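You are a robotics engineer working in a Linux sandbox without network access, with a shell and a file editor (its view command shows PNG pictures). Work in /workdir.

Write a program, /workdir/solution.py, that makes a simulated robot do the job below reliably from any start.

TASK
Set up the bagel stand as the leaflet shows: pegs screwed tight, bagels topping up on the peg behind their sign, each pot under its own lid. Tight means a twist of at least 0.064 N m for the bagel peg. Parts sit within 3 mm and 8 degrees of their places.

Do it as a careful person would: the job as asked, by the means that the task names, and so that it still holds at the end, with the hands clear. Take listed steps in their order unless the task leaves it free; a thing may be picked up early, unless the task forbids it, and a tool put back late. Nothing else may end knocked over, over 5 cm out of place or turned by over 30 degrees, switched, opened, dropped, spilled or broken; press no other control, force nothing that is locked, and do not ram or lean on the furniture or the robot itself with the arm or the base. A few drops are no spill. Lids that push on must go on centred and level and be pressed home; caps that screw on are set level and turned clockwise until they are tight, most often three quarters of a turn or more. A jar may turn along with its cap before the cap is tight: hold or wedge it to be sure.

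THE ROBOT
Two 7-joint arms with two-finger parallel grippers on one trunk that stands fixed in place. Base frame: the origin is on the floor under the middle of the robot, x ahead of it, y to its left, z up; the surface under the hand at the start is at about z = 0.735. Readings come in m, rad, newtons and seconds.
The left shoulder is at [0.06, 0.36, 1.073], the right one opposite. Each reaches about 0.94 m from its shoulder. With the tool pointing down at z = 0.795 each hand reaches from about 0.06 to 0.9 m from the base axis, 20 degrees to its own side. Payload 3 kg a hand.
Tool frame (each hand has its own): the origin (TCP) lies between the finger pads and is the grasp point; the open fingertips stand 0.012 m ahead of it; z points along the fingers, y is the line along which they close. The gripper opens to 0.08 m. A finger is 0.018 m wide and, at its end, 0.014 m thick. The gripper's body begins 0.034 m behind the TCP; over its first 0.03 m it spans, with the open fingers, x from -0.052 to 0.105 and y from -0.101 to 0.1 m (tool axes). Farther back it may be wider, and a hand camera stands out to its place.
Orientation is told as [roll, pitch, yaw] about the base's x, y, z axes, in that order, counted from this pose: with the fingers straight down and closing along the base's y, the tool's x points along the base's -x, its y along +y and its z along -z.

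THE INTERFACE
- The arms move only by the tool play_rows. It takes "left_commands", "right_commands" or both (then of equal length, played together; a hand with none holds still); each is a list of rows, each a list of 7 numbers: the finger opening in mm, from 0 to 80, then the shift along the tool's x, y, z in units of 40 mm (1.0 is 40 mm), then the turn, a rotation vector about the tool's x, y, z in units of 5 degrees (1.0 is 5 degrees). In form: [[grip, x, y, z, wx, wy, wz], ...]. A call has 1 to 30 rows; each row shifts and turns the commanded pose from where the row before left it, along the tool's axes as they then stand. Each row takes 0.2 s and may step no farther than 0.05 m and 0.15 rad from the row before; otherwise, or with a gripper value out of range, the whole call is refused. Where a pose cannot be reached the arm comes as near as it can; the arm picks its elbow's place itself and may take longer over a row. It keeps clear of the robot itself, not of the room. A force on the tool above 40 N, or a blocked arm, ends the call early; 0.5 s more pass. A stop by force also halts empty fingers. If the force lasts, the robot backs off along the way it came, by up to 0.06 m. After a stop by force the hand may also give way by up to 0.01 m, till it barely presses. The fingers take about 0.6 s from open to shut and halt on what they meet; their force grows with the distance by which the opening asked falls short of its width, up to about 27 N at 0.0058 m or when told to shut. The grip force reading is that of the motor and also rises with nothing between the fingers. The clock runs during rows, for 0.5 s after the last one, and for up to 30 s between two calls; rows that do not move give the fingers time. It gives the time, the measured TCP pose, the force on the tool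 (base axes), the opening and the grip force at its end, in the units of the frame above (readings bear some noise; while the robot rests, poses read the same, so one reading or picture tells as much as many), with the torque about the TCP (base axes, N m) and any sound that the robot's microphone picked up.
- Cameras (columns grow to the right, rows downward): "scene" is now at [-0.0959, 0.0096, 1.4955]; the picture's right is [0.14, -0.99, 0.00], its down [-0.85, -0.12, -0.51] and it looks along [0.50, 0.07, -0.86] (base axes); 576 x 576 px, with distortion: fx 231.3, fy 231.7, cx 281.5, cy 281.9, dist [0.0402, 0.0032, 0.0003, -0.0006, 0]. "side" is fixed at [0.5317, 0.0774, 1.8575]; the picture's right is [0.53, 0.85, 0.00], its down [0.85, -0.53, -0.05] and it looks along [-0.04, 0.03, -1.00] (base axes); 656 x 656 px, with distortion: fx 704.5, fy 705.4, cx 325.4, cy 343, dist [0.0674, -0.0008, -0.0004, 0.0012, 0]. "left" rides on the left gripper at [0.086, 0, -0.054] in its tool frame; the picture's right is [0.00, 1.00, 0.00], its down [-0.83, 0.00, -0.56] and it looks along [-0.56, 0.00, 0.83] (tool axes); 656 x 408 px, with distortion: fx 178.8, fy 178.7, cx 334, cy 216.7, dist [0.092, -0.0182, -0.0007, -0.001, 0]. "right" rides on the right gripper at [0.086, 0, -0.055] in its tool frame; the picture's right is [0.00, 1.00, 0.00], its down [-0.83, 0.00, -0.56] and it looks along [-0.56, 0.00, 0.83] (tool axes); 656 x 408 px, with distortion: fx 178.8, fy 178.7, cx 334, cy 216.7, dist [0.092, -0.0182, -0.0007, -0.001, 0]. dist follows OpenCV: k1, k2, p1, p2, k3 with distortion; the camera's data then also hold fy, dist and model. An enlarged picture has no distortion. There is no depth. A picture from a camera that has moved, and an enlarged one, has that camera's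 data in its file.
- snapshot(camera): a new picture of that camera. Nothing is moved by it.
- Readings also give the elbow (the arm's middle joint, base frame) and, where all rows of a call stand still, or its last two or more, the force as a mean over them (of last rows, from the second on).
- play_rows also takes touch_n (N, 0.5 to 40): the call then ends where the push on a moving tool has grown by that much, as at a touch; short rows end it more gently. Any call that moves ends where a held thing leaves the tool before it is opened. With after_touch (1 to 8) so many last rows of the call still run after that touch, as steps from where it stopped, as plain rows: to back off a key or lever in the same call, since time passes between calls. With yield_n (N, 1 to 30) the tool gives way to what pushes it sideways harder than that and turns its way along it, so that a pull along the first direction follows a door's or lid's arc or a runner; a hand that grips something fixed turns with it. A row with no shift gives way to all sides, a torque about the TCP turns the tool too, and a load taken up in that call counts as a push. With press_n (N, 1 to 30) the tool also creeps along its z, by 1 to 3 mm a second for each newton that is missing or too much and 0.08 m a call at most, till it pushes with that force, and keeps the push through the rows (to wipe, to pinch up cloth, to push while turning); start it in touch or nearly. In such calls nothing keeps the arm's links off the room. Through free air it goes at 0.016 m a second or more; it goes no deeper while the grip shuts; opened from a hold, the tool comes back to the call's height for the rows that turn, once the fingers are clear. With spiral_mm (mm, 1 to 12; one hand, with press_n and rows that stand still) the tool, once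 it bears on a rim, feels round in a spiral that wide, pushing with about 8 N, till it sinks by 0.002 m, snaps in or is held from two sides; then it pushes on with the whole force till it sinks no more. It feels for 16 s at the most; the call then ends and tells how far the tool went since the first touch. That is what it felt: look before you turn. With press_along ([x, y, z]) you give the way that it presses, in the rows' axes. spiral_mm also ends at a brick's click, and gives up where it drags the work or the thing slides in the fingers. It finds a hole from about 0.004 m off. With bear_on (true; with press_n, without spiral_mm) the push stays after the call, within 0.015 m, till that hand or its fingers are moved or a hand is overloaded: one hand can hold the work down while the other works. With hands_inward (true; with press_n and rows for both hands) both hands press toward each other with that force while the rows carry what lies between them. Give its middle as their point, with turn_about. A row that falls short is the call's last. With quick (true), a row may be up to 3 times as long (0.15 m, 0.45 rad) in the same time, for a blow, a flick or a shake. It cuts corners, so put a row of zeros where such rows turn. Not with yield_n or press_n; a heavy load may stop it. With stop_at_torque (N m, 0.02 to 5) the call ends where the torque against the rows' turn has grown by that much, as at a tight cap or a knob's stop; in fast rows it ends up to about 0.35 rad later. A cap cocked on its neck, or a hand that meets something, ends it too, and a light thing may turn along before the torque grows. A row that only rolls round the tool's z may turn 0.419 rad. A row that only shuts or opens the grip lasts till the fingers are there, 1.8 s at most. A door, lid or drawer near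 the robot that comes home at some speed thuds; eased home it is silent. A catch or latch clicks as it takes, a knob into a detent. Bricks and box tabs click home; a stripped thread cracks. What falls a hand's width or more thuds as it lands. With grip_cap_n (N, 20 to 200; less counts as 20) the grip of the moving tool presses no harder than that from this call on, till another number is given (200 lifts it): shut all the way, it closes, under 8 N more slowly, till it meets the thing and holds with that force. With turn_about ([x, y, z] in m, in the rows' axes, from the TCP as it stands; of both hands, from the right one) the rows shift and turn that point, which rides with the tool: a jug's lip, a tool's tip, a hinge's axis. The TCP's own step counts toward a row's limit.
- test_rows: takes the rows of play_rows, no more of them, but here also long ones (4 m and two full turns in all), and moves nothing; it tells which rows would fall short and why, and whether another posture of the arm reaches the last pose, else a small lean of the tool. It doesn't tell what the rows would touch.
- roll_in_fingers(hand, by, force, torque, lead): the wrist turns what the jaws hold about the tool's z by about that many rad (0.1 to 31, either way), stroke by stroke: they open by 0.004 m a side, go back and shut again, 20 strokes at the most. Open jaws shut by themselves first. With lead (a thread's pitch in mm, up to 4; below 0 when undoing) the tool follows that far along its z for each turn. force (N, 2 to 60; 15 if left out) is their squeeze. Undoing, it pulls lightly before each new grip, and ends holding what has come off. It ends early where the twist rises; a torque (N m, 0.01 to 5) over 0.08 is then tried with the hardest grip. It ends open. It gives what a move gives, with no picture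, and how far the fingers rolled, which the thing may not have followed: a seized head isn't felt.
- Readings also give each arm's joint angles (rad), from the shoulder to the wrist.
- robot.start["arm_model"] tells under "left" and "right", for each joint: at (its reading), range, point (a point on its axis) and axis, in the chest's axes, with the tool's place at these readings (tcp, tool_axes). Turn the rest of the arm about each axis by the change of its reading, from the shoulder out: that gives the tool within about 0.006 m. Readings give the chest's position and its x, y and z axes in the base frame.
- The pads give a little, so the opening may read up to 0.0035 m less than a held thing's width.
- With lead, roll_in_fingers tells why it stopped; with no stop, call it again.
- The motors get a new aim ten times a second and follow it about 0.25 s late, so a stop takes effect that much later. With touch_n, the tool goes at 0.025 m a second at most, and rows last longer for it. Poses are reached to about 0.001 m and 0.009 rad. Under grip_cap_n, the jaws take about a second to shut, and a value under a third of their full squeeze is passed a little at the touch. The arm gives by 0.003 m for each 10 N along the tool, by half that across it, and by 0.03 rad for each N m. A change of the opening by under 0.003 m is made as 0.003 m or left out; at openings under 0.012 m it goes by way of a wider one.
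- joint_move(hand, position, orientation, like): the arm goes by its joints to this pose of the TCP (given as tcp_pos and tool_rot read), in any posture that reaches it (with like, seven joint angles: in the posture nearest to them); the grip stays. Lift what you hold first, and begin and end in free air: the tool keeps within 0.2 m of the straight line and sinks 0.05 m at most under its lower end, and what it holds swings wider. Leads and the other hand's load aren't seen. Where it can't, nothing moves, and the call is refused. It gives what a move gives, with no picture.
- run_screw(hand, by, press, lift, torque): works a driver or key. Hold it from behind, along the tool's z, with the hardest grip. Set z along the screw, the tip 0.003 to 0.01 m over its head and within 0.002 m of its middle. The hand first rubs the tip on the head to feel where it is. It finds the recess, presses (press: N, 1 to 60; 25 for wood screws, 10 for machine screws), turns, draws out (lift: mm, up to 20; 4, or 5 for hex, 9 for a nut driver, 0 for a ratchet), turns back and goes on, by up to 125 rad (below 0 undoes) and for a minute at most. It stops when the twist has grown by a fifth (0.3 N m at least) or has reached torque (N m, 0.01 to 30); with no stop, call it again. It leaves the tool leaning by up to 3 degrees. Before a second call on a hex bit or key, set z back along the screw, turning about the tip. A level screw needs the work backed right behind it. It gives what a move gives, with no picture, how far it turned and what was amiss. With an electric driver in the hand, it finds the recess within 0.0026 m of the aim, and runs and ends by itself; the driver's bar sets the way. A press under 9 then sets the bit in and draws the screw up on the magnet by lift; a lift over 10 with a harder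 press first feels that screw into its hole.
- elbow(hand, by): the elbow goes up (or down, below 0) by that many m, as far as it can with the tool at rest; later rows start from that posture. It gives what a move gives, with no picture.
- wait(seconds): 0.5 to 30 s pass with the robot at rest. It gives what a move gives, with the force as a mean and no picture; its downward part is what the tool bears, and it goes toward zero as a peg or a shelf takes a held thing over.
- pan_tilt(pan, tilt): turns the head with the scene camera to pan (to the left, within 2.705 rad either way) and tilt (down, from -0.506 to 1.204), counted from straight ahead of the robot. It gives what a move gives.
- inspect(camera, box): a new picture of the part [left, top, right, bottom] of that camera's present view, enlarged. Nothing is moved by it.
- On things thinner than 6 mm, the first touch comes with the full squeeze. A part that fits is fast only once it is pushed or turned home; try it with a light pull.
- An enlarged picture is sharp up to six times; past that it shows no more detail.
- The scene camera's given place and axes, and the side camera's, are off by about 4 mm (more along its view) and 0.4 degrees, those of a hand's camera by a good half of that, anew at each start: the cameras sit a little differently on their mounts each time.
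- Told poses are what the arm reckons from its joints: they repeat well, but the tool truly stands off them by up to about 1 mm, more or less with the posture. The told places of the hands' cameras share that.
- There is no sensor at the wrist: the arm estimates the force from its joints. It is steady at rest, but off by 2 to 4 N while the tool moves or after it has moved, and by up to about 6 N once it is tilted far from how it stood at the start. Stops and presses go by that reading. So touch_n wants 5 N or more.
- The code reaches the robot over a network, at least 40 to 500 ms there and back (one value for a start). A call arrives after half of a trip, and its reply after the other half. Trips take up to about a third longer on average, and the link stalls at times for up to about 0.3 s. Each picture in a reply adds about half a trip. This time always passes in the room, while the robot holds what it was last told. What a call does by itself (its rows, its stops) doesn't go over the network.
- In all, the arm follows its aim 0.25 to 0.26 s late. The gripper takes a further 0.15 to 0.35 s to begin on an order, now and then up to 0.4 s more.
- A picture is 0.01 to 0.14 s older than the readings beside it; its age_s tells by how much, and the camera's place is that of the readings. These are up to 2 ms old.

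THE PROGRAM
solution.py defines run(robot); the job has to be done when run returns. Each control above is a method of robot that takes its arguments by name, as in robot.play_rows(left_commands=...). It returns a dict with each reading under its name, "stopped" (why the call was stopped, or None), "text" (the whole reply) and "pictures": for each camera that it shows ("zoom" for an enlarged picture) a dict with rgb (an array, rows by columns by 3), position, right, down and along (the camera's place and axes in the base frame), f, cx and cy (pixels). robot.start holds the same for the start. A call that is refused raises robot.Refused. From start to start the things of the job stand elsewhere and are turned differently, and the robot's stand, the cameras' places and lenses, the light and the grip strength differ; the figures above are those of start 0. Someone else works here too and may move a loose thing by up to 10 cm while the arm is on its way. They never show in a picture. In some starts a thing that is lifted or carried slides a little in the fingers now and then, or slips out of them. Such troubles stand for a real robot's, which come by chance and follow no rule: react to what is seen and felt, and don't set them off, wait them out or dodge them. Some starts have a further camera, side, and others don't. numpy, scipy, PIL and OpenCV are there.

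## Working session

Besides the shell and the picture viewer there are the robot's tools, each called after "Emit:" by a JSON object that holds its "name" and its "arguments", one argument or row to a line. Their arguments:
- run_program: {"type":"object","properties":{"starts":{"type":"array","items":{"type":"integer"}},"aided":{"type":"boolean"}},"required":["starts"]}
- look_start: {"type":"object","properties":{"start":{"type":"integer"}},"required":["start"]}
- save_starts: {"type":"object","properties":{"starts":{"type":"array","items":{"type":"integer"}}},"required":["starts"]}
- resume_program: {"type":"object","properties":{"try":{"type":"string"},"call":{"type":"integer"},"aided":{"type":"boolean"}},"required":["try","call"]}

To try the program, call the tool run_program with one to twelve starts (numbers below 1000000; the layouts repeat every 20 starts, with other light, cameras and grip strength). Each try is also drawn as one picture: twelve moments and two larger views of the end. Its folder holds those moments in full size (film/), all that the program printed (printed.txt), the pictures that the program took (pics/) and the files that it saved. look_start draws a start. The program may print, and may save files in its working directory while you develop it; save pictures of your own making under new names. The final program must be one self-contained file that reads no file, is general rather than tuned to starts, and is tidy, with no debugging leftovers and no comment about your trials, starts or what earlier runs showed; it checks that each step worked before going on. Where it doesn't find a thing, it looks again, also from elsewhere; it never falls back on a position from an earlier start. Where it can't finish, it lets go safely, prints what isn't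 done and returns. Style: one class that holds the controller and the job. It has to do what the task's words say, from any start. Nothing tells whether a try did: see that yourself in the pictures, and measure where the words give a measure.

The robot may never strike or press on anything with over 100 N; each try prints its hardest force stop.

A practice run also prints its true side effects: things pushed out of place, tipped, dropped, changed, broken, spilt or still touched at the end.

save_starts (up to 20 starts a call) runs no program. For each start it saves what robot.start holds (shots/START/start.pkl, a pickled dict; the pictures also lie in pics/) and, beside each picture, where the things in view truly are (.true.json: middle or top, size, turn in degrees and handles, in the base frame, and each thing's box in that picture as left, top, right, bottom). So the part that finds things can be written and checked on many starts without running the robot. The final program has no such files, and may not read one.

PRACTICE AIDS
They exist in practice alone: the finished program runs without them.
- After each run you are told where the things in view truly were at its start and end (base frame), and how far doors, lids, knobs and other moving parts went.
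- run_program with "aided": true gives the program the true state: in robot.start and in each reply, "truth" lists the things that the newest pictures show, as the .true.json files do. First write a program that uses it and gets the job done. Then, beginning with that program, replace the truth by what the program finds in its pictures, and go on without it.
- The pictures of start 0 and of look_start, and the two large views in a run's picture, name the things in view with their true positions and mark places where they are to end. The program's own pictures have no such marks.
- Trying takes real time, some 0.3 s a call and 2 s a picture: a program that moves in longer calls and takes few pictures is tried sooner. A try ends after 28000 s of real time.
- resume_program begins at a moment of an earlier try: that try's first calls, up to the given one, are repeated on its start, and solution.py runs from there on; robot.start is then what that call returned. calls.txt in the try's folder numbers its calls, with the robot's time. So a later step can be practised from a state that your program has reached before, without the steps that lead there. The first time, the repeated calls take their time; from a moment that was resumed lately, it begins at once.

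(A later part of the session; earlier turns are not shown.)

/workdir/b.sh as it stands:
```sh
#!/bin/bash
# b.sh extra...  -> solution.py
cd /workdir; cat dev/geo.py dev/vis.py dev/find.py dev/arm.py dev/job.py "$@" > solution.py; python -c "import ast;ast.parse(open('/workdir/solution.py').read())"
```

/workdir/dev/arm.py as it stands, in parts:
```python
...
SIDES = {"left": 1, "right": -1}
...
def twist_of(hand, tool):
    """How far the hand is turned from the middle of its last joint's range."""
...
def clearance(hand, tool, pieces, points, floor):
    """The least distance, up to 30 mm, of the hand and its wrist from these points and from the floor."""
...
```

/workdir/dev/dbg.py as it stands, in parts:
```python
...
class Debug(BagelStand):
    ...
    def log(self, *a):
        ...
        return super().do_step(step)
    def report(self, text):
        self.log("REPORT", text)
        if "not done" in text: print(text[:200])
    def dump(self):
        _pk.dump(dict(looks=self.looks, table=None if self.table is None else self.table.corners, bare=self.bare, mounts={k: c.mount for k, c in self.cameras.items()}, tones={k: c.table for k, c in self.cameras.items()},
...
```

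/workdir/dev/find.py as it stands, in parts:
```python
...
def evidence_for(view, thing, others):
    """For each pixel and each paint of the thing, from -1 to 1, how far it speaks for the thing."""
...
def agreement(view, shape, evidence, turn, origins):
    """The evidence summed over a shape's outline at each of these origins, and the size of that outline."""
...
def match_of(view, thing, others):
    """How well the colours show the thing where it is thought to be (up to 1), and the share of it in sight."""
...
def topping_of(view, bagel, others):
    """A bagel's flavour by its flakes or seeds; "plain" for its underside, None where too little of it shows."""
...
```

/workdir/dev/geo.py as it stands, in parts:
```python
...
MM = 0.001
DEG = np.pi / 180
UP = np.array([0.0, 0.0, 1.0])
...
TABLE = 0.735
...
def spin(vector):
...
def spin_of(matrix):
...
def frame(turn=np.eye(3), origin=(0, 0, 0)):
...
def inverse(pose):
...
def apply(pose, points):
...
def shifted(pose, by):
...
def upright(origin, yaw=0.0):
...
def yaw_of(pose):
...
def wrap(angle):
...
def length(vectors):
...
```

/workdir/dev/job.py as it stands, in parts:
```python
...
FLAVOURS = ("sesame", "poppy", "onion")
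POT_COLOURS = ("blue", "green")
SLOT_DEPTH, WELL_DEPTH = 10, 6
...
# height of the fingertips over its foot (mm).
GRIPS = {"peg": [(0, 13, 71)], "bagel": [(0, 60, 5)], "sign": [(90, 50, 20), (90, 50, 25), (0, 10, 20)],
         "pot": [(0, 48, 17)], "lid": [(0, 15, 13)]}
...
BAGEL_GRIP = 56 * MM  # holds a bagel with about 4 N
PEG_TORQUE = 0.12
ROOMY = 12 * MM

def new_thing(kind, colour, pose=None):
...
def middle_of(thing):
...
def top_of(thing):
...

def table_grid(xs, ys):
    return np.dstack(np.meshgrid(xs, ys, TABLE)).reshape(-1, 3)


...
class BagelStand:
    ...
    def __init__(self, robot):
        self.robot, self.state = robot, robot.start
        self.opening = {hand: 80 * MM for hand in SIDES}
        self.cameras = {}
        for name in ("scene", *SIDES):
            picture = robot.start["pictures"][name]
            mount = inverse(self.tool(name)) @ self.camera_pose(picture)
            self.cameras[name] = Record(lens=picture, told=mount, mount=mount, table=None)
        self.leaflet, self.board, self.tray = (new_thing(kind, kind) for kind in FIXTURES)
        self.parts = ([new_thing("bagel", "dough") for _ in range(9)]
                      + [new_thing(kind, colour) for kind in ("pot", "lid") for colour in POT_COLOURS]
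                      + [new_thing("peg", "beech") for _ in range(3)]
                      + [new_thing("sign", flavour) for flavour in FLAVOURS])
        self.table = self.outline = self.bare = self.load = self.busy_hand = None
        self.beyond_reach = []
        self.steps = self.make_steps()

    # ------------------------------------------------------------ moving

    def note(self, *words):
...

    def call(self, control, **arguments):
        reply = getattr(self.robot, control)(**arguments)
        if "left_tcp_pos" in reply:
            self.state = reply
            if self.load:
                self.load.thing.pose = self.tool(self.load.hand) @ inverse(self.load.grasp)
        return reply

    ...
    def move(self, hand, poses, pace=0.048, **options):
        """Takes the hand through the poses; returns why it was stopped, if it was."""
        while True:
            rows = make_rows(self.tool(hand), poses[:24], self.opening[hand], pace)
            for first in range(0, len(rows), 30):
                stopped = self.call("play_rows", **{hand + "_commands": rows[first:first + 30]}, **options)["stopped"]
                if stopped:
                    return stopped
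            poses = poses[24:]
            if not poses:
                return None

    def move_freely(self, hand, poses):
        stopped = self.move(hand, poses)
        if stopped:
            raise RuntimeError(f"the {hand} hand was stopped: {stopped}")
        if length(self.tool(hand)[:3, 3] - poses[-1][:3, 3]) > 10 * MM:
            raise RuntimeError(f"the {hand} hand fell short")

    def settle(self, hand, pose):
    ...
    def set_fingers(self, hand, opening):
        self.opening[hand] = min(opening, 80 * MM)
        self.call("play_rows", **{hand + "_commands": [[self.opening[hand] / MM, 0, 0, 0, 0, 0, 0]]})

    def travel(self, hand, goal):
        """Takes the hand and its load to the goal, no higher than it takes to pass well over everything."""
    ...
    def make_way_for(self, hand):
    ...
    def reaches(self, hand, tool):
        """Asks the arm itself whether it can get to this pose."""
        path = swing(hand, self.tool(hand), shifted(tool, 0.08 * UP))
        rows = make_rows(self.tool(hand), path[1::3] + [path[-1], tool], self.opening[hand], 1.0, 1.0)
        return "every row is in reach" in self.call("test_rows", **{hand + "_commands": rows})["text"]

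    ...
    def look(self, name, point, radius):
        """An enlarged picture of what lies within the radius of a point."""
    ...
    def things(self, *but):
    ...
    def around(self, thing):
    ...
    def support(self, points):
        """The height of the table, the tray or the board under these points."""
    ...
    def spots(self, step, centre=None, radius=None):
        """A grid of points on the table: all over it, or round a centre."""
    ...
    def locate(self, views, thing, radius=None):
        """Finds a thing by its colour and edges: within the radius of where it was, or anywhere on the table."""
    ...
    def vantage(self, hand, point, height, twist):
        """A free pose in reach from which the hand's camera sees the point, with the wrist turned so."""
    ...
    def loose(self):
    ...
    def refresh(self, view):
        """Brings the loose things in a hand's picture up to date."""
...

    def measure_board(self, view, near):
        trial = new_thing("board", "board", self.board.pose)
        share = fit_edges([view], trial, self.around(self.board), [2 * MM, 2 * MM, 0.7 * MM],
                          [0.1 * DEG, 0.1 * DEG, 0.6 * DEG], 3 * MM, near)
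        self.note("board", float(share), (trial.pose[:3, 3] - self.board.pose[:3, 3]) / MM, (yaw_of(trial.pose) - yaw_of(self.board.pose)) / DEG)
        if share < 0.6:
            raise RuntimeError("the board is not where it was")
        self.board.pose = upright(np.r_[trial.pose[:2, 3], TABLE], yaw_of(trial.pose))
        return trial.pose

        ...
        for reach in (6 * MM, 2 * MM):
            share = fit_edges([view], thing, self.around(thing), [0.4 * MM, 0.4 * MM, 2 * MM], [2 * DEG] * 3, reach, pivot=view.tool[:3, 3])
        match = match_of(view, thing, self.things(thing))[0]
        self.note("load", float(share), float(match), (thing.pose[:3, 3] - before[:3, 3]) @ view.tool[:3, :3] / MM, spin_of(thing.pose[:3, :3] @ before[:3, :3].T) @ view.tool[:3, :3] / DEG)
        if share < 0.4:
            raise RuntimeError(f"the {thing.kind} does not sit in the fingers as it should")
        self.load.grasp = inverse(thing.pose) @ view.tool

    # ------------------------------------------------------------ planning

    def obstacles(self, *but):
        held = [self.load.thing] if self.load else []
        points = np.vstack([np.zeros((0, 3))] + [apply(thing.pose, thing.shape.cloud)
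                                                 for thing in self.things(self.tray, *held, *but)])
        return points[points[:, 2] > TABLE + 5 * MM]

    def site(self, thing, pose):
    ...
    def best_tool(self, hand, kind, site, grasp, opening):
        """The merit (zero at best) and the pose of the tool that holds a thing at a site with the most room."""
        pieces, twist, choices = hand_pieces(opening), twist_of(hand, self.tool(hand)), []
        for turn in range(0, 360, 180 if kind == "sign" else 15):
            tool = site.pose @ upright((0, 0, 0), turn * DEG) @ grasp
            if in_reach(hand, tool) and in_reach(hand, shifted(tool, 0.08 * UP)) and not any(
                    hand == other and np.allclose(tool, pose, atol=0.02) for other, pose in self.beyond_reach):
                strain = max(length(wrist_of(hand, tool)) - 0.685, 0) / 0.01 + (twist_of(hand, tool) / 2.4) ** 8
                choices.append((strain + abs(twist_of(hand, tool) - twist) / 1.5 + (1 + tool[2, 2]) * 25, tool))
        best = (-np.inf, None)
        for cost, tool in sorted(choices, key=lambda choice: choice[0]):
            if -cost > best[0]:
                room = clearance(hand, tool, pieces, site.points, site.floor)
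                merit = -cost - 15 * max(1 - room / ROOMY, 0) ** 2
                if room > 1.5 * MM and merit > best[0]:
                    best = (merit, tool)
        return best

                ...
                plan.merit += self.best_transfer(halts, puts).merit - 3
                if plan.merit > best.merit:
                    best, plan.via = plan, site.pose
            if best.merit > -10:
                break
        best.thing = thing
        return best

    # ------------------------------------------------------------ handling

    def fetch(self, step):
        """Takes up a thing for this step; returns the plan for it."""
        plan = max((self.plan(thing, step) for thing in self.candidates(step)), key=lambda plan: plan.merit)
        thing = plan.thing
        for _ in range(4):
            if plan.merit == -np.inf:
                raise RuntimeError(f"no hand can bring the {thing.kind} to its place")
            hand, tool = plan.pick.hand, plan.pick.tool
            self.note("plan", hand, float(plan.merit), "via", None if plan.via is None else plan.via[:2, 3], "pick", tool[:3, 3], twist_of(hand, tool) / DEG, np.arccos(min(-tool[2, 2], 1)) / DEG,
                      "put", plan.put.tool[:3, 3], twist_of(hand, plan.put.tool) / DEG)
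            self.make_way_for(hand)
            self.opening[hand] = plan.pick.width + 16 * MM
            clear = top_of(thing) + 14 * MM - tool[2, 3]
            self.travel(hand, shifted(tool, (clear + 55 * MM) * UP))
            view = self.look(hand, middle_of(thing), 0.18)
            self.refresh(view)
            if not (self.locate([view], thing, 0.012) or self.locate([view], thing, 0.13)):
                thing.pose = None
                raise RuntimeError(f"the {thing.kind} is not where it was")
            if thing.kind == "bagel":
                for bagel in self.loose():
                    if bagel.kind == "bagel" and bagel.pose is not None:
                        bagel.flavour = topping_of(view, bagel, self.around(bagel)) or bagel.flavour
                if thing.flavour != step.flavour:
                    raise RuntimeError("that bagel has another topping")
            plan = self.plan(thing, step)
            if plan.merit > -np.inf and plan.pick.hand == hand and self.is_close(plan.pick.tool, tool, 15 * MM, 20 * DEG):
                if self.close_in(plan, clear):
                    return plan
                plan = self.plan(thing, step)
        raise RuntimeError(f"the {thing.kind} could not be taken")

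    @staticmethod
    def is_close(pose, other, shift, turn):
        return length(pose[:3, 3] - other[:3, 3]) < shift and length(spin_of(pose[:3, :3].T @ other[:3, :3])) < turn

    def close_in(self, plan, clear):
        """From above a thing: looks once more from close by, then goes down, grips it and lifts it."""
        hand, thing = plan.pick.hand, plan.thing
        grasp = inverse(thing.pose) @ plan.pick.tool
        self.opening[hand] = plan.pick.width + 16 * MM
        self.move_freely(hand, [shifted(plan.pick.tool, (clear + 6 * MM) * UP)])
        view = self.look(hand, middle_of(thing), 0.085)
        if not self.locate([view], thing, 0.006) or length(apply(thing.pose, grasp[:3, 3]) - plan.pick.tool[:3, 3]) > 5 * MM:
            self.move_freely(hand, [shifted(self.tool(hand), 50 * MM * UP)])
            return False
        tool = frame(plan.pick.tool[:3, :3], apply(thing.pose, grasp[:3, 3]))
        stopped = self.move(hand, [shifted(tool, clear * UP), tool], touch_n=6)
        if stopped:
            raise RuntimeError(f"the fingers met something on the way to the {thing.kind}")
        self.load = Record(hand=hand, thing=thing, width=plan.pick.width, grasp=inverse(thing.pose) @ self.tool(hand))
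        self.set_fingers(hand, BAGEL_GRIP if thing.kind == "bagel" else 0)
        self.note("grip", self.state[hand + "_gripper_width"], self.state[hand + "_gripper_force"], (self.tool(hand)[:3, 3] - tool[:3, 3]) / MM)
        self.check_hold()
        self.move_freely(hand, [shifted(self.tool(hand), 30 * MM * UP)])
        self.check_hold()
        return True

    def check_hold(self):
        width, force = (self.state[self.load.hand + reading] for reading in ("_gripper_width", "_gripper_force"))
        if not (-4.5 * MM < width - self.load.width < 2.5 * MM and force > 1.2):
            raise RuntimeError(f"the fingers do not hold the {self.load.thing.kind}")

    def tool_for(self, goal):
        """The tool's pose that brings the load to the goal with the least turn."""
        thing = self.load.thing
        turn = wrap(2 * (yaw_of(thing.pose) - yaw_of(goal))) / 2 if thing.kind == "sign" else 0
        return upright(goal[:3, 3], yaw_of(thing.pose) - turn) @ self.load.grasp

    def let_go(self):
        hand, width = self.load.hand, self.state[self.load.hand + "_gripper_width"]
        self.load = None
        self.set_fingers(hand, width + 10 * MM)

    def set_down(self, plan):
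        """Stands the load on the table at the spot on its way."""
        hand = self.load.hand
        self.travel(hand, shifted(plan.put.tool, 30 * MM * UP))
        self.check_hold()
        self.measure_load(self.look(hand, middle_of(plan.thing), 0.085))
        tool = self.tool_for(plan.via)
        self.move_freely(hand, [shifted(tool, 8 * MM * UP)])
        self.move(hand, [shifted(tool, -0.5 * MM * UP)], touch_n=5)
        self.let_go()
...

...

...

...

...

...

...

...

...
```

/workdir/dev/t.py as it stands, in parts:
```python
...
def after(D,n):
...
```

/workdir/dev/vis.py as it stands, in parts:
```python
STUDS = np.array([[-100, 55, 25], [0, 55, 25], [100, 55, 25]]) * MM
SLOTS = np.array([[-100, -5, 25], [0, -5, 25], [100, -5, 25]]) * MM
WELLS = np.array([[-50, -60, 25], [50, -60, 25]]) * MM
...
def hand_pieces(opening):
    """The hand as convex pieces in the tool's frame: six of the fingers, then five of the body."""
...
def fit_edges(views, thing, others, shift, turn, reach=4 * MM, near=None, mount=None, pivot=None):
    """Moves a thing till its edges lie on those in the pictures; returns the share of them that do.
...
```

```bash
cd /workdir
python - <<'EOF'
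s=open('dev/job.py').read()
head=s[:s.index("    def measure_board(self, view, near):")]
plan=s[s.index("    # ------------------------------------------------------------ planning"):s.index("    # ------------------------------------------------------------ handling")]
head=head.replace('''PEG_TORQUE = 0.12
''','''GRIP_CAP = 32  # N; the pads then slip on a peg's shaft before its thread can strip
PEG_TORQUE = 0.1
''').replace('[(0, 13, 71)]','[(0, 13, 69)]')
head=head.replace('''        self.steps = self.make_steps()
''','''        self.steps = self.make_steps()
        self.troubles = (RuntimeError, robot.Refused)
''')
head=head.replace('''    def call(self, control''','''    def report(self, text):
        print(text)

    def call(self, control''')
head=head.replace('''        """Takes the hand through the poses; returns why it was stopped, if it was."""
''','''        """Takes the hand through the poses; returns why it was stopped, if it was."""
        if self.load and self.load.hand == hand:
            pace = min(pace, 0.032)
''')
head=head.replace('''            raise RuntimeError(f"the {hand} hand fell short")''','''            self.beyond_reach.append((hand, poses[-1]))
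            raise RuntimeError(f"the {hand} hand fell short")''')
head=head.replace('''        self.call("play_rows", **{hand + "_commands": [[self.opening[hand] / MM, 0, 0, 0, 0, 0, 0]]})''','''        self.call("play_rows", **{hand + "_commands": [[self.opening[hand] / MM, 0, 0, 0, 0, 0, 0]]}, grip_cap_n=GRIP_CAP)''')
head=head.replace('''        return "every row is in reach" in self.call("test_rows", **{hand + "_commands": rows})["text"]''','''        text = self.call("test_rows", **{hand + "_commands": rows})["text"]
        if "every row is in reach" in text:
            return True
        self.note("BEYOND", hand, tool[:3, 3], text[:150])
        self.beyond_reach.append((hand, tool))
        return False''')
plan=plan.replace("hand == other and np.allclose(tool, pose, atol=0.02) for","hand == other and np.allclose(tool[:2], pose[:2], atol=0.02) for")
seeing='''    def read_toppings(self, view):
        for bagel in self.loose():
            if bagel.kind == "bagel" and bagel.pose is not None:
                bagel.flavour = topping_of(view, bagel, self.around(bagel)) or bagel.flavour

    def move_board(self, pose):
        """Notes a new pose of the board; what is set up on it goes along."""
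        pose = upright(np.r_[pose[:2, 3], TABLE], yaw_of(pose))
        for part in self.parts:
            if part.placed:
                part.pose = pose @ inverse(self.board.pose) @ part.pose
        self.board.pose = pose

    def measure_board(self, view, near):
        """The board's pose as this picture shows it round a point."""
        trial = new_thing("board", "board", self.board.pose)
        share = fit_edges([view], trial, self.around(self.board), [2 * MM, 2 * MM, 0.7 * MM],
                          [0.1 * DEG, 0.1 * DEG, 0.6 * DEG], 3 * MM, near)
        self.note("board", float(share), (trial.pose[:3, 3] - self.board.pose[:3, 3]) / MM, (yaw_of(trial.pose) - yaw_of(self.board.pose)) / DEG)
        if share < 0.55:
            self.board.rough = True
            raise RuntimeError("the board is not where it was")
        self.move_board(trial.pose)
        return trial.pose

    def measure_load(self, view):
        """Finds how the held thing sits in the fingers, where it may have slid or swung; False if that fails."""
        load, thing, others = self.load, self.load.thing, self.around(self.load.thing)
        starts = [view.tool @ inverse(load.grasp)]
        evidence, best = evidence_for(view, thing, self.things(thing)), 0
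        for pitch in np.arange(-40, 41, 5) * DEG:
            pose = view.tool @ frame(spin([0, pitch, 0])) @ inverse(load.grasp)
            slides = np.array([(x, 0, z) for x in range(-12, 13, 3) for z in range(-9, 25, 3)]) * MM
            origins = pose[:3, 3] + slides @ view.tool[:3, :3].T
            totals = agreement(view, thing.shape, evidence, pose[:3, :3], origins)[0]
            if totals.max() > best:
                best, starts[1:] = totals.max(), [frame(pose[:3, :3], origins[totals.argmax()])]
        trials = []
        for start, doubt in zip(starts, (0.4 * MM, 2 * MM)):
            thing.pose = start
            for reach in (5 * MM, 2 * MM):
                share = fit_edges([view], thing, others, [doubt, doubt, 2 * MM], [2 * DEG] * 3, reach,
                                  pivot=view.tool[:3, 3])
            trials.append((share - 0.1 * len(trials), thing.pose))
        share, pose = max(trials, key=lambda trial: trial[0])
        thing.pose = pose
        self.note("load", *[float(t[0]) for t in trials], float(match_of(view, thing, self.things(thing))[0]), (inverse(view.tool) @ pose @ load.taken)[:3, 3] / MM, spin_of((inverse(view.tool) @ pose @ load.taken)[:3, :3]) / DEG)
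        if share > 0.45:
            load.grasp = inverse(pose) @ view.tool
        thing.pose = view.tool @ inverse(load.grasp)
        return share > 0.45

'''
handling='''    # ------------------------------------------------------------ handling

    def choose(self, things, step):
        """The best plan for one of these things that the arm can follow."""
        for _ in range(8):
            plan = max((self.plan(thing, step) for thing in things), key=lambda plan: plan.merit)
            if plan.merit == -np.inf:
                break
            if self.reaches(plan.pick.hand, plan.pick.tool) and self.reaches(plan.put.hand, plan.put.tool):
                return plan
        raise RuntimeError("no hand can bring it to its place")

    def fetch(self, step):
        """Takes up a thing for this step; returns the plan for it."""
        plan = self.choose(self.candidates(step), step)
        thing = plan.thing
        for _ in range(5):
            hand, tool = plan.pick.hand, plan.pick.tool
            self.note("plan", hand, float(plan.merit), "via", None if plan.via is None else plan.via[:2, 3], "pick", tool[:3, 3], twist_of(hand, tool) / DEG, np.arcsin(-tool[2, 0]) / DEG,
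                      "put", plan.put.tool[:3, 3], twist_of(hand, plan.put.tool) / DEG)
            self.make_way_for(hand)
            self.opening[hand] = plan.pick.width + 16 * MM
            clear = top_of(thing) + 14 * MM - tool[2, 3]
            self.travel(hand, shifted(tool, (clear + 55 * MM) * UP))
            view = self.look(hand, middle_of(thing), 0.18)
            self.refresh(view)
            if not (self.locate([view], thing, 0.012) or self.locate([view], thing, 0.13)):
                thing.pose = None
                raise RuntimeError("it is not where it was")
            self.read_toppings(view)
            if step.label not in (thing.colour, thing.flavour):
                raise RuntimeError("that one has another topping")
            plan = self.choose([thing], step)
            if plan.pick.hand == hand and is_close(plan.pick.tool, tool, 15 * MM, 20 * DEG) and self.take(plan, clear):
                return plan
        raise RuntimeError("it could not be taken")

    def take(self, plan, clear):
        """From above a thing: looks once more from close by, then goes down, grips it and lifts it."""
        hand, thing, tool = plan.pick.hand, plan.thing, plan.pick.tool
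        grip = apply(inverse(thing.pose), tool[:3, 3])
        self.opening[hand] = plan.pick.width + 16 * MM
        self.move_freely(hand, [shifted(tool, (clear + 6 * MM) * UP)])
        seen = self.locate([self.look(hand, middle_of(thing), 0.085)], thing, 0.006)
        if not seen or length(apply(thing.pose, grip) - tool[:3, 3]) > 5 * MM:
            self.move_freely(hand, [shifted(self.tool(hand), 50 * MM * UP)])
            return False
        tool = frame(tool[:3, :3], apply(thing.pose, grip))
        if self.move(hand, [shifted(tool, clear * UP), tool], touch_n=6):
            raise RuntimeError("the fingers met something on their way down")
        grasp = inverse(thing.pose) @ self.tool(hand)
        self.load = Record(hand=hand, thing=thing, width=plan.pick.width, grasp=grasp, taken=grasp, source=thing.pose)
        self.set_fingers(hand, BAGEL_GRIP if thing.kind == "bagel" else 0)
        self.note("grip", self.state[hand + "_gripper_width"] / MM, self.state[hand + "_gripper_force"], (self.tool(hand)[:3, 3] - tool[:3, 3]) / MM)
        if not self.is_holding():
            raise RuntimeError("the fingers missed it")
        self.move_freely(hand, [shifted(self.tool(hand), 20 * MM * UP)])
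        self.check_load(self.look(hand, middle_of(thing), 0.085))
        return True

    def is_holding(self):
        width, force = (self.state[self.load.hand + reading] for reading in ("_gripper_width", "_gripper_force"))
        return -6 * MM < width - self.load.width < 2.5 * MM and force > 1.2

    def check_load(self, view):
        """Makes sure that the load is still held, and well enough to be put in its place."""
        if not self.is_holding():
            raise RuntimeError("it slipped out of the fingers")
        lean = 3 * DEG if self.load.thing.kind == "peg" else 10 * DEG
        if not (self.measure_load(view) and is_close(self.load.grasp, self.load.taken, 5 * MM, 25 * DEG)
                and length(self.load.grasp[2, :3] - self.load.taken[2, :3]) < lean):
            raise RuntimeError("it slid in the fingers")

    def tool_for(self, goal):
        """The tool's pose that brings the load to the goal with the least turn."""
        thing = self.load.thing
        turn = wrap(2 * (yaw_of(thing.pose) - yaw_of(goal))) / 2 if thing.kind == "sign" else 0
        return upright(goal[:3, 3], yaw_of(thing.pose) - turn) @ self.load.grasp

    def let_go(self):
        """Opens the fingers and draws the hand up and clear."""
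        hand, thing, width = self.load.hand, self.load.thing, self.load.width
        self.load = None
        self.set_fingers(hand, max(width, self.state[hand + "_gripper_width"]) + 8 * MM)
        tool = self.tool(hand)
        self.move(hand, [shifted(tool, max(top_of(thing) + 45 * MM - tool[2, 3], 45 * MM) * UP)])

    def set_down(self, spot):
        """Stands the load on the table, in about this pose."""
        hand, thing = self.load.hand, self.load.thing
        tool = spot @ self.load.taken
        self.travel(hand, shifted(tool, 20 * MM * UP))
        if self.is_holding() and self.measure_load(self.look(hand, middle_of(thing), 0.085)):
            level, site = self.tool_for(spot), self.site(thing, spot)
            if clearance(hand, level, hand_pieces(self.load.width + 8 * MM), site.points, site.floor) > 2 * MM:
                tool = level
        self.move(hand, [shifted(tool, max(self.tool(hand)[2, 3] - tool[2, 3], 8 * MM) * UP),
                         shifted(tool, -0.5 * MM * UP)], touch_n=5)
        thing.pose = upright(np.r_[thing.pose[:2, 3], spot[2, 3]], yaw_of(thing.pose))
        self.let_go()

    def aim(self, step):
        """Measures the load and the board in one picture; returns the tool's pose that joins them."""
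        entry = apply(self.board.pose, step.release[:3, 3] + step.depth * UP)
        view = self.look(self.load.hand, (entry + middle_of(self.load.thing)) / 2, 0.12)
        self.check_load(view)
        return self.tool_for(self.measure_board(view, entry) @ step.release)

    def insert(self, plan, step):
        """Lowers the load into its place."""
        hand = self.load.hand
        self.travel(hand, shifted(plan.put.tool, (step.depth + 22 * MM) * UP))
        for _ in range(4):
            tool = self.aim(step)
            self.settle(hand, shifted(tool, (step.depth + 6 * MM) * UP))
            tool = self.aim(step)
            self.settle(hand, shifted(tool, (step.depth + 3 * MM) * UP))
            self.note("entry", (self.tool(hand)[:3, 3] - tool[:3, 3]) / MM, spin_of(self.tool(hand)[:3, :3] @ tool[:3, :3].T) / DEG)
            stopped = self.move(hand, [shifted(tool, -step.beyond * UP)], pace=0.004, touch_n=5)
            self.note("seated", bool(stopped), (self.tool(hand)[:3, 3] - tool[:3, 3]) / MM, np.array(self.state[hand + "_force"]))
            if not self.is_holding():
                raise RuntimeError("it slipped out of the fingers")
            short = self.tool(hand)[2, 3] - tool[2, 3]
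            if short < (step.depth - MM if step.kind in ("peg", "lid") else 2.5 * MM):
                return
            self.move_freely(hand, [shifted(self.tool(hand), (step.depth + 15 * MM - short) * UP)])
        raise RuntimeError("it does not go into its place")

    def screw(self, hand):
        """Turns the peg on its stud till the twist rises at once, then once more with the fingers shut hard."""
        for _ in range(7):
            reply = self.call("roll_in_fingers", hand=hand, by=12, torque=PEG_TORQUE, lead=1.0)
            self.note("roll", self.tool(hand)[:3, 3], reply["fingers rolled"], reply["strokes"])
            if reply["stopped"] and reply["fingers rolled"] < 2:
                break
        else:
            raise RuntimeError("it does not get tight")
        ahead = np.clip(twist_of(hand, self.tool(hand)) + 2.3, 0, 1.6)
        self.move_freely(hand, [self.tool(hand) @ upright((0, 0, 0), ahead - 1.6)])
        self.set_fingers(hand, 0)
        self.call("play_rows", **{hand + "_commands": [[0, 0, 0, 0, 0, 0, 0.1 / (5 * DEG)]] * 16})

    def press(self, hand):
        before = self.tool(hand)[2, 3]
        self.call("play_rows", **{hand + "_commands": [[self.opening[hand] / MM, 0, 0, 0, 0, 0, 0]] * 8}, press_n=15,
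                  press_along=(-self.tool(hand)[2, :3]).tolist())
        self.note("pressed", (self.tool(hand)[2, 3] - before) / MM, np.array(self.state[hand + "_force"]))

    def sits_in_place(self, hand, thing, step):
        """Looks at a thing that was put in its place."""
        thing.pose = self.board.pose @ step.place
        view = self.look(hand, middle_of(thing), 0.12)
        thing.pose = goal = self.measure_board(view, middle_of(thing)) @ step.place
        share = fit_edges([view], thing, self.around(thing), [2 * MM, 2 * MM, 3 * MM], [2 * DEG] * 3, 6 * MM)
        offset = inverse(goal) @ thing.pose
        self.note("placed", step.name, float(share), *map(float, match_of(view, thing, self.things(thing))), offset[:3, 3] / MM, spin_of(offset[:3, :3]) / DEG)
        thing.pose = goal
        return True

    # ------------------------------------------------------------ the steps

    @staticmethod
    def make_steps():
        def step(kind, label, place, rise, depth, drop=0, after=None):
            return Record(kind=kind, label=label, name=f"{label} {kind}", depth=depth * MM, after=after, thing=None,
                          place=upright(place + rise * MM * UP), release=upright(place + (rise + drop) * MM * UP),
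                          beyond=0 if kind == "bagel" else 2 * MM)

        steps = [step("peg", "beech", stud, 0, 8) for stud in STUDS]
        for rise in (13, 33, 53):
            drop = max(48 - rise, 0.5)
            steps += [step("bagel", flavour, stud, rise, 95 - rise - drop, drop, below)
                      for flavour, stud, below in zip(FLAVOURS, STUDS, steps[-3:])]
        steps += [step("sign", flavour, slot, -SLOT_DEPTH, SLOT_DEPTH) for flavour, slot in zip(FLAVOURS, SLOTS)]
        steps += [step("pot", colour, well, -WELL_DEPTH, WELL_DEPTH) for colour, well in zip(POT_COLOURS, WELLS)]
        return steps + [step("lid", colour, well, 28 - WELL_DEPTH, 6, after=pot)
                        for colour, well, pot in zip(POT_COLOURS, WELLS, steps[-2:])]

    def candidates(self, step):
        return [thing for thing in self.loose() if thing.pose is not None and thing.kind == step.kind
                and step.label in (thing.colour, thing.flavour)]

    def search(self, step):
        """Looks for a thing for this step all over the table, with the hands' cameras."""
        points = self.spots(0.2)
        if step.kind == "bagel":
            points = np.vstack([middle_of(self.tray), points])
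        for point in points:
            hand = "left" if point[1] > 0.1 else "right"
            self.make_way_for(hand)
            self.travel(hand, self.vantage(hand, point, 0.2, SIDES[hand] * 45 * DEG))
            view = self.look(hand, point, 0.25)
            self.refresh(view)
            self.read_toppings(view)
            if self.candidates(step):
                return
        raise RuntimeError("it is nowhere to be seen")

    def do_step(self, step):
        if not self.candidates(step):
            self.search(step)
        for _ in range(4):
            plan = self.fetch(step)
            if plan.via is None:
                break
            self.set_down(plan.put.tool @ inverse(self.load.taken))
        else:
            raise RuntimeError("it cannot be brought nearer")
        hand, thing = plan.pick.hand, plan.thing
        self.insert(plan, step)
        if step.kind == "peg":
            self.screw(hand)
        if step.kind == "lid":
            self.press(hand)
        self.let_go()
        thing.placed = True
        if not self.sits_in_place(hand, thing, step):
            thing.placed = False
            raise RuntimeError("it does not sit in its place")
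        step.thing = thing

    def recover(self):
        """Puts back what the hand still holds, and draws the hand clear."""
        try:
            if self.load and self.is_holding():
                self.set_down(self.load.source)
        except self.troubles:
            if self.load and self.is_holding():
                tool = self.tool(self.load.hand)
                self.move(self.load.hand, [shifted(tool, (TABLE + 15 * MM - tool[2, 3]) * UP)], touch_n=5)
        if self.load:
            thing, spot = self.load.thing, self.load.thing.pose[:3, 3]
            thing.pose = upright(np.r_[spot[:2], self.support(spot[None])], yaw_of(thing.pose))
            self.let_go()
        elif self.busy_hand:
            tool = self.tool(self.busy_hand)
            self.move(self.busy_hand, [shifted(tool, max(TABLE + 0.14 - tool[2, 3], 0) * UP)])

    def attempt(self, name, action, *arguments):
        for _ in range(6):
            try:
                return action(*arguments)
            except self.troubles as trouble:
                self.report(f"{name}: {trouble}")
                self.recover()

    def work(self):
        self.attempt("survey", self.survey)
        for hand in SIDES:
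            self.attempt("board", self.calibrate, hand)
        self.carry_on()

    def carry_on(self):
        for step in self.steps:
            if not step.thing and (step.after is None or step.after.thing):
                self.attempt(step.name, self.do_step, step)
        for hand in SIDES:
            self.attempt("hands clear", self.rest, hand)
        missing = [step.name for step in self.steps if not step.thing]
        self.report("not done: " + ", ".join(missing) if missing else "the bagel stand is set up")
'''
head=head.replace('''def table_grid(xs, ys):''','''def is_close(pose, other, shift, turn):
    return length(pose[:3, 3] - other[:3, 3]) < shift and length(spin_of(pose[:3, :3].T @ other[:3, :3])) < turn


def table_grid(xs, ys):''')
open('dev/job.py','w').write(head+seeing+plan+handling)
EOF
cat > dev/xa.py <<'EOF'
def run(robot):
    j = Debug(robot)
    try:
        j.work()
    except Exception:
        j.log("CRASH", _tb.format_exc()); print("CRASH")
    j.dump()
EOF
./b.sh dev/dbg.py dev/xa.py
```

```text
(no output)
```

Emit:
{"name": "run_program", "arguments": {
  "starts": [107,7,112,113]
}}

```text
start 107: the program ran to its end; ended at 1742 s after 1196 calls; force stops 0; side effects: none; picture: runs/015_start107/film.png
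truly, at the start (base frame, m): bagel board middle [0.505, 0.17, 0.751], turned 69.0 degrees; sesame bagel middle [0.46, 0.517, 0.752], turned -84.0 degrees; sesame bagel middle [0.363, 0.595, 0.752], turned -14.0 degrees; sesame bagel middle [0.557, 0.44, 0.752], turned 56.0 degrees; sesame sign middle [0.513, -0.146, 0.752], turned 65.0 degrees; poppy bagel middle [0.538, 0.615, 0.752], turned -59.0 degrees; poppy bagel middle [0.373, 0.507, 0.752], turned 11.0 degrees; poppy bagel middle [0.47, 0.43, 0.752], turned 81.0 degrees; poppy sign middle [0.601, -0.108, 0.752], turned 31.0 degrees; onion bagel middle [0.383, 0.42, 0.752], turned -34.0 degrees; onion bagel middle [0.45, 0.605, 0.752], turned 36.0 degrees; onion bagel middle [0.548, 0.527, 0.752], turned 106.0 degrees; onion sign middle [0.595, -0.061, 0.752], turned 160.0 degrees; blue spread pot middle [0.449, -0.204, 0.752], turned -85.0 degrees; blue pot lid middle [0.379, -0.067, 0.748], turned -63.0 degrees; green spread pot middle [0.46, -0.052, 0.752], turned -88.0 degrees
truly, at the end (base frame, m): bagel board middle [0.504, 0.169, 0.751], turned 69.0 degrees; sesame bagel middle [0.46, 0.517, 0.752], turned -84.0 degrees; sesame bagel middle [0.363, 0.595, 0.752], turned -14.0 degrees; sesame bagel middle [0.557, 0.44, 0.752], turned 56.0 degrees; sesame sign middle [0.473, 0.074, 0.77], turned 69.0 degrees; poppy bagel middle [0.538, 0.615, 0.752], turned -59.0 degrees; poppy bagel middle [0.373, 0.507, 0.752], turned 11.0 degrees; poppy bagel middle [0.47, 0.43, 0.752], turned 81.0 degrees; poppy sign middle [0.508, 0.167, 0.77], turned 69.0 degrees; onion bagel middle [0.383, 0.42, 0.752], turned -34.0 degrees; onion bagel middle [0.45, 0.605, 0.752], turned 36.0 degrees; onion bagel middle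 [0.548, 0.527, 0.752], turned 106.0 degrees; onion sign middle [0.616, -0.05, 0.752], turned 59.0 degrees; blue spread pot middle [0.543, 0.101, 0.77], turned -34.0 degrees; blue pot lid middle [0.543, 0.102, 0.794], turned -69.0 degrees; green spread pot middle [0.578, 0.196, 0.77], turned -80.0 degrees
not done: sesame bagel, poppy bagel, onion bagel, sesame bagel, poppy bagel, onion bagel, sesame bagel, poppy bagel, onion bagel, onion sign

start 7: the program ran to its end; ended at 1432 s after 1045 calls; force stops 0; side effects: none; picture: runs/015_start7/film.png
truly, at the start (base frame, m): bagel board middle [0.505, 0.17, 0.751], turned 69.0 degrees; sesame bagel middle [0.46, 0.517, 0.752], turned -84.0 degrees; sesame bagel middle [0.363, 0.595, 0.752], turned -14.0 degrees; sesame bagel middle [0.557, 0.44, 0.752], turned 56.0 degrees; sesame sign middle [0.513, -0.146, 0.752], turned 65.0 degrees; poppy bagel middle [0.538, 0.615, 0.752], turned -59.0 degrees; poppy bagel middle [0.373, 0.507, 0.752], turned 11.0 degrees; poppy bagel middle [0.47, 0.43, 0.752], turned 81.0 degrees; poppy sign middle [0.601, -0.108, 0.752], turned 31.0 degrees; onion bagel middle [0.383, 0.42, 0.752], turned -34.0 degrees; onion bagel middle [0.45, 0.605, 0.752], turned 36.0 degrees; onion bagel middle [0.548, 0.527, 0.752], turned 106.0 degrees; onion sign middle [0.595, -0.061, 0.752], turned 160.0 degrees; blue spread pot middle [0.449, -0.204, 0.752], turned -85.0 degrees; blue pot lid middle [0.379, -0.067, 0.748], turned -63.0 degrees; green spread pot middle [0.46, -0.052, 0.752], turned -88.0 degrees
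truly, at the end (base frame, m): bagel board middle [0.504, 0.169, 0.751], turned 70.0 degrees; sesame bagel middle [0.46, 0.517, 0.752], turned -84.0 degrees; sesame bagel middle [0.363, 0.595, 0.752], turned -14.0 degrees; sesame bagel middle [0.557, 0.44, 0.752], turned 56.0 degrees; sesame sign middle [0.473, 0.074, 0.77], turned 70.0 degrees; poppy bagel middle [0.538, 0.615, 0.752], turned -59.0 degrees; poppy bagel middle [0.373, 0.507, 0.752], turned 11.0 degrees; poppy bagel middle [0.47, 0.43, 0.752], turned 81.0 degrees; poppy sign middle [0.508, 0.167, 0.77], turned 70.0 degrees; onion bagel middle [0.383, 0.42, 0.752], turned -34.0 degrees; onion bagel middle [0.45, 0.605, 0.752], turned 36.0 degrees; onion bagel middle [0.548, 0.527, 0.752], turned 106.0 degrees; onion sign middle [0.602, -0.07, 0.752], turned 120.0 degrees; blue spread pot middle [0.543, 0.102, 0.77], turned -61.0 degrees; blue pot lid middle [0.543, 0.102, 0.794], turned -68.0 degrees; green spread pot middle [0.577, 0.195, 0.77], turned -78.0 degrees
not done: sesame bagel, poppy bagel, onion bagel, sesame bagel, poppy bagel, onion bagel, sesame bagel, poppy bagel, onion bagel, onion sign

start 112: the program ran to its end; ended at 1482 s after 930 calls; force stops 0; side effects: none; picture: runs/015_start112/film.png
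truly, at the start (base frame, m): bagel board middle [0.575, 0.225, 0.751], turned -177.0 degrees; sesame bagel middle [0.533, 0.517, 0.752], turned -81.0 degrees; sesame bagel middle [0.433, 0.591, 0.752], turned -11.0 degrees; sesame bagel middle [0.633, 0.444, 0.752], turned 59.0 degrees; sesame sign middle [0.551, -0.085, 0.752], turned -91.0 degrees; poppy bagel middle [0.607, 0.618, 0.752], turned -56.0 degrees; poppy bagel middle [0.446, 0.504, 0.752], turned 14.0 degrees; poppy bagel middle [0.546, 0.43, 0.752], turned 84.0 degrees; poppy sign middle [0.459, -0.249, 0.752], turned -80.0 degrees; onion bagel middle [0.459, 0.417, 0.752], turned -31.0 degrees; onion bagel middle [0.52, 0.604, 0.752], turned 39.0 degrees; onion bagel middle [0.62, 0.531, 0.752], turned 109.0 degrees; onion sign middle [0.554, 0.027, 0.752], turned -131.0 degrees; blue spread pot middle [0.516, -0.161, 0.752], turned -70.0 degrees; blue pot lid middle [0.462, -0.087, 0.748], turned -88.0 degrees; green spread pot middle [0.49, -0.012, 0.752], turned -92.0 degrees
truly, at the end (base frame, m): bagel board middle [0.575, 0.224, 0.751], turned -177.0 degrees; sesame bagel middle [0.533, 0.517, 0.752], turned -81.0 degrees; sesame bagel middle [0.433, 0.591, 0.752], turned -11.0 degrees; sesame bagel middle [0.633, 0.444, 0.752], turned 59.0 degrees; sesame sign middle [0.623, -0.014, 0.752], turned -90.0 degrees; poppy bagel middle [0.607, 0.618, 0.752], turned -56.0 degrees; poppy bagel middle [0.446, 0.504, 0.752], turned 14.0 degrees; poppy bagel middle [0.546, 0.43, 0.752], turned 84.0 degrees; poppy sign middle [0.574, 0.229, 0.77], turned 3.0 degrees; onion bagel middle [0.459, 0.417, 0.752], turned -31.0 degrees; onion bagel middle [0.52, 0.604, 0.752], turned 39.0 degrees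; onion bagel middle [0.62, 0.531, 0.752], turned 109.0 degrees; onion sign middle [0.475, 0.223, 0.77], turned -177.0 degrees; blue spread pot middle [0.516, -0.161, 0.752], turned -70.0 degrees; blue pot lid middle [0.462, -0.087, 0.748], turned -88.0 degrees; green spread pot middle [0.522, 0.281, 0.77], turned -74.0 degrees
not done: beech peg, sesame bagel, poppy bagel, onion bagel, sesame bagel, poppy bagel, onion bagel, sesame bagel, poppy bagel, onion bagel, sesame sign, blue pot, blue lid

start 113: the program ran to its end; ended at 1890 s after 1231 calls; force stops 0; side effects: none; picture: runs/015_start113/film.png
truly, at the start (base frame, m): bagel board middle [0.599, 0.226, 0.751], turned 170.0 degrees; sesame bagel middle [0.612, 0.532, 0.752], turned -88.0 degrees; sesame bagel middle [0.521, 0.617, 0.752], turned -18.0 degrees; sesame bagel middle [0.703, 0.447, 0.752], turned 52.0 degrees; sesame sign middle [0.732, 0.045, 0.752], turned -81.0 degrees; poppy bagel middle [0.697, 0.622, 0.752], turned -63.0 degrees; poppy bagel middle [0.524, 0.529, 0.752], turned 7.0 degrees; poppy bagel middle [0.615, 0.444, 0.752], turned 77.0 degrees; poppy sign middle [0.704, -0.175, 0.752], turned -135.0 degrees; onion bagel middle [0.527, 0.441, 0.752], turned -38.0 degrees; onion bagel middle [0.609, 0.62, 0.752], turned 32.0 degrees; onion bagel middle [0.7, 0.534, 0.752], turned 102.0 degrees; onion sign middle [0.632, 0.024, 0.752], turned -96.0 degrees; blue spread pot middle [0.544, -0.051, 0.752], turned -97.0 degrees; blue pot lid middle [0.46, 0.036, 0.748], turned -66.0 degrees; green spread pot middle [0.58, 0.027, 0.752], turned -81.0 degrees
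truly, at the end (base frame, m): bagel board middle [0.599, 0.226, 0.751], turned 170.0 degrees; sesame bagel middle [0.612, 0.532, 0.752], turned -88.0 degrees; sesame bagel middle [0.521, 0.617, 0.752], turned -18.0 degrees; sesame bagel middle [0.703, 0.447, 0.752], turned 52.0 degrees; sesame sign middle [0.708, -0.024, 0.752], turned 60.0 degrees; poppy bagel middle [0.697, 0.622, 0.752], turned -63.0 degrees; poppy bagel middle [0.524, 0.529, 0.752], turned 7.0 degrees; poppy bagel middle [0.615, 0.444, 0.752], turned 77.0 degrees; poppy sign middle [0.63, -0.12, 0.752], turned -121.0 degrees; onion bagel middle [0.527, 0.441, 0.752], turned -38.0 degrees; onion bagel middle [0.609, 0.62, 0.752], turned 32.0 degrees; onion bagel middle [0.7, 0.534, 0.752], turned 102.0 degrees; onion sign middle [0.632, 0.024, 0.752], turned -96.0 degrees; blue spread pot middle [0.659, 0.276, 0.77], turned -63.0 degrees; blue pot lid middle [0.66, 0.276, 0.794], turned -32.0 degrees; green spread pot middle [0.561, 0.294, 0.77], turned -62.0 degrees
not done: beech peg, sesame bagel, poppy bagel, onion bagel, sesame bagel, poppy bagel, onion bagel, sesame bagel, poppy bagel, onion bagel, sesame sign, poppy sign, onion sign
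```

```bash
cd /workdir; for r in runs/015*; do echo $r; grep REPORT $r/log.txt | cut -d' ' -f4- | cut -c1-90 | sort | uniq -c; done; grep -v locate runs/015_start7/log.txt | awk '/STEP 3/{c++} c==1' | cut -c1-170 | head; grep -v locate runs/015_start7/log.txt | awk '/STEP 14/{c++} c==1' | cut -c1-170 | head -14
```

```text
runs/015_start107
      1 beech peg: the right hand was stopped: stopped in row 4 (right hand): the held thing left 
      1 not done: sesame bagel, poppy bagel, onion bagel, sesame bagel, poppy bagel, onion bagel, 
      6 onion bagel: no hand can bring it to its place
      1 onion sign: it slipped out of the fingers
      5 onion sign: no hand can bring it to its place
      6 poppy bagel: no hand can bring it to its place
      4 poppy sign: it does not go into its place
      6 sesame bagel: no hand can bring it to its place
      3 sesame sign: it does not go into its place
runs/015_start112
      6 beech peg: no hand can bring it to its place
      6 blue pot: no hand can bring it to its place
      1 not done: beech peg, sesame bagel, poppy bagel, onion bagel, sesame bagel, poppy bagel, on
      6 onion bagel: no hand can bring it to its place
      1 onion sign: it does not go into its place
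      6 poppy bagel: no hand can bring it to its place
      1 poppy sign: it does not go into its place
      4 poppy sign: it slid in the fingers
      6 sesame sign: no hand can bring it to its place
runs/015_start113
      6 beech peg: no hand can bring it to its place
      1 not done: beech peg, sesame bagel, poppy bagel, onion bagel, sesame bagel, poppy bagel, on
      6 onion bagel: no hand can bring it to its place
      6 onion sign: it could not be taken
      6 poppy bagel: no hand can bring it to its place
      6 poppy sign: it does not go into its place
      6 sesame sign: no hand can bring it to its place
runs/015_start7
      1 not done: sesame bagel, poppy bagel, onion bagel, sesame bagel, poppy bagel, onion bagel, 
      6 onion bagel: no hand can bring it to its place
      3 onion sign: it does not go into its place
      3 onion sign: no hand can bring it to its place
      6 poppy bagel: no hand can bring it to its place
      3 poppy sign: it does not go into its place
      6 sesame bagel: no hand can bring it to its place
114 t=433 STEP 3 sesame bagel
116 t=433 BEYOND left [0.4187 0.094 0.825] left hand would fall short: row 5, 6, 7, 8, 9 (row 5: the arm would meet the other arm; short by 0.086 m and 0.192 rad; no clea
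118 t=433 BEYOND left [0.4187 0.094 0.825] left hand would fall short: row 5, 6, 7, 8, 9 (row 5: the arm would meet the other arm; short by 0.08 m and 0.157 rad; no clear
120 t=433 BEYOND left [0.4187 0.094 0.825] left hand would fall short: row 5, 6, 7, 8, 9 (row 5: the arm would meet the other arm; short by 0.091 m and 0.262 rad; no clea
122 t=433 BEYOND left [0.4187 0.094 0.825] left hand would fall short: row 5, 6, 7, 8, 9 (row 5: the arm would meet the other arm; short by 0.098 m and 0.157 rad; no clea
124 t=433 BEYOND left [0.4187 0.094 0.825] left hand would fall short: row 5, 6, 7, 8, 9 (row 5: the arm would meet the other arm; short by 0.091 m and 0.279 rad; no clea
126 t=433 BEYOND left [0.4187 0.094 0.825] left hand would fall short: row 4, 5, 6, 7, 8, 9 (row 4: the arm would meet the other arm; short by 0.008 m and 0.017 rad; no c
128 t=433 BEYOND left [0.4187 0.094 0.825] left hand would fall short: row 5, 6, 7, 8, 9 (row 5: the arm would meet the other arm; short by 0.091 m and 0.314 rad; no clea
130 t=433 BEYOND left [0.4187 0.094 0.825] left hand would fall short: row 5, 6, 7, 8, 9 (row 5: the arm would meet the other arm; short by 0.044 m and 0.157 rad; no clea
130 t=433 REPORT sesame bagel: no hand can bring it to its place
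671 t=1013 STEP 14 onion sign
672 t=1013 BEYOND left [0.5948 -0.0614 0.7732] left hand would fall short: row 8, 9, 10, 11, 12 (row 8: the arm would meet the other arm; short by 0.07 m and 0.14 rad; no
673 t=1013 BEYOND left [0.5948 -0.0614 0.7687] left hand would fall short: row 8, 9, 10, 11, 12 (row 8: the arm would meet the other arm; short by 0.079 m and 0.157 rad; 
674 t=1013 BEYOND left [0.5948 -0.0614 0.772] left hand would fall short: row 8, 9, 10, 11, 12 (row 8: the arm would meet the other arm; short by 0.059 m and 0.122 rad; n
675 t=1013 BEYOND left [0.5948 -0.0614 0.7682] left hand would fall short: row 8, 9, 10, 11, 12 (row 8: the arm would meet the other arm; short by 0.048 m and 0.087 rad; 
676 t=1013 BEYOND left [0.5948 -0.0614 0.7687] left hand would fall short: row 8, 9, 10, 11, 12 (row 8: the arm would meet the other arm; short by 0.036 m and 0.07 rad; n
677 t=1013 BEYOND left [0.5948 -0.0614 0.7732] left hand would fall short: row 8, 9, 10, 11, 12 (row 8: the arm would meet the other arm; short by 0.073 m and 0.087 rad; 
678 t=1013 BEYOND left [0.5948 -0.0614 0.7687] left hand would fall short: row 8, 9, 10, 11, 12 (row 8: the arm would meet the other arm; short by 0.057 m and 0.07 rad; n
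679 t=1013 BEYOND left [0.5948 -0.0614 0.7689] left hand would fall short: row 8, 9, 10, 11, 12 (row 8: the arm would meet the other arm; short by 0.083 m and 0.157 rad; 
679 t=1013 REPORT onion sign: no hand can bring it to its place
```

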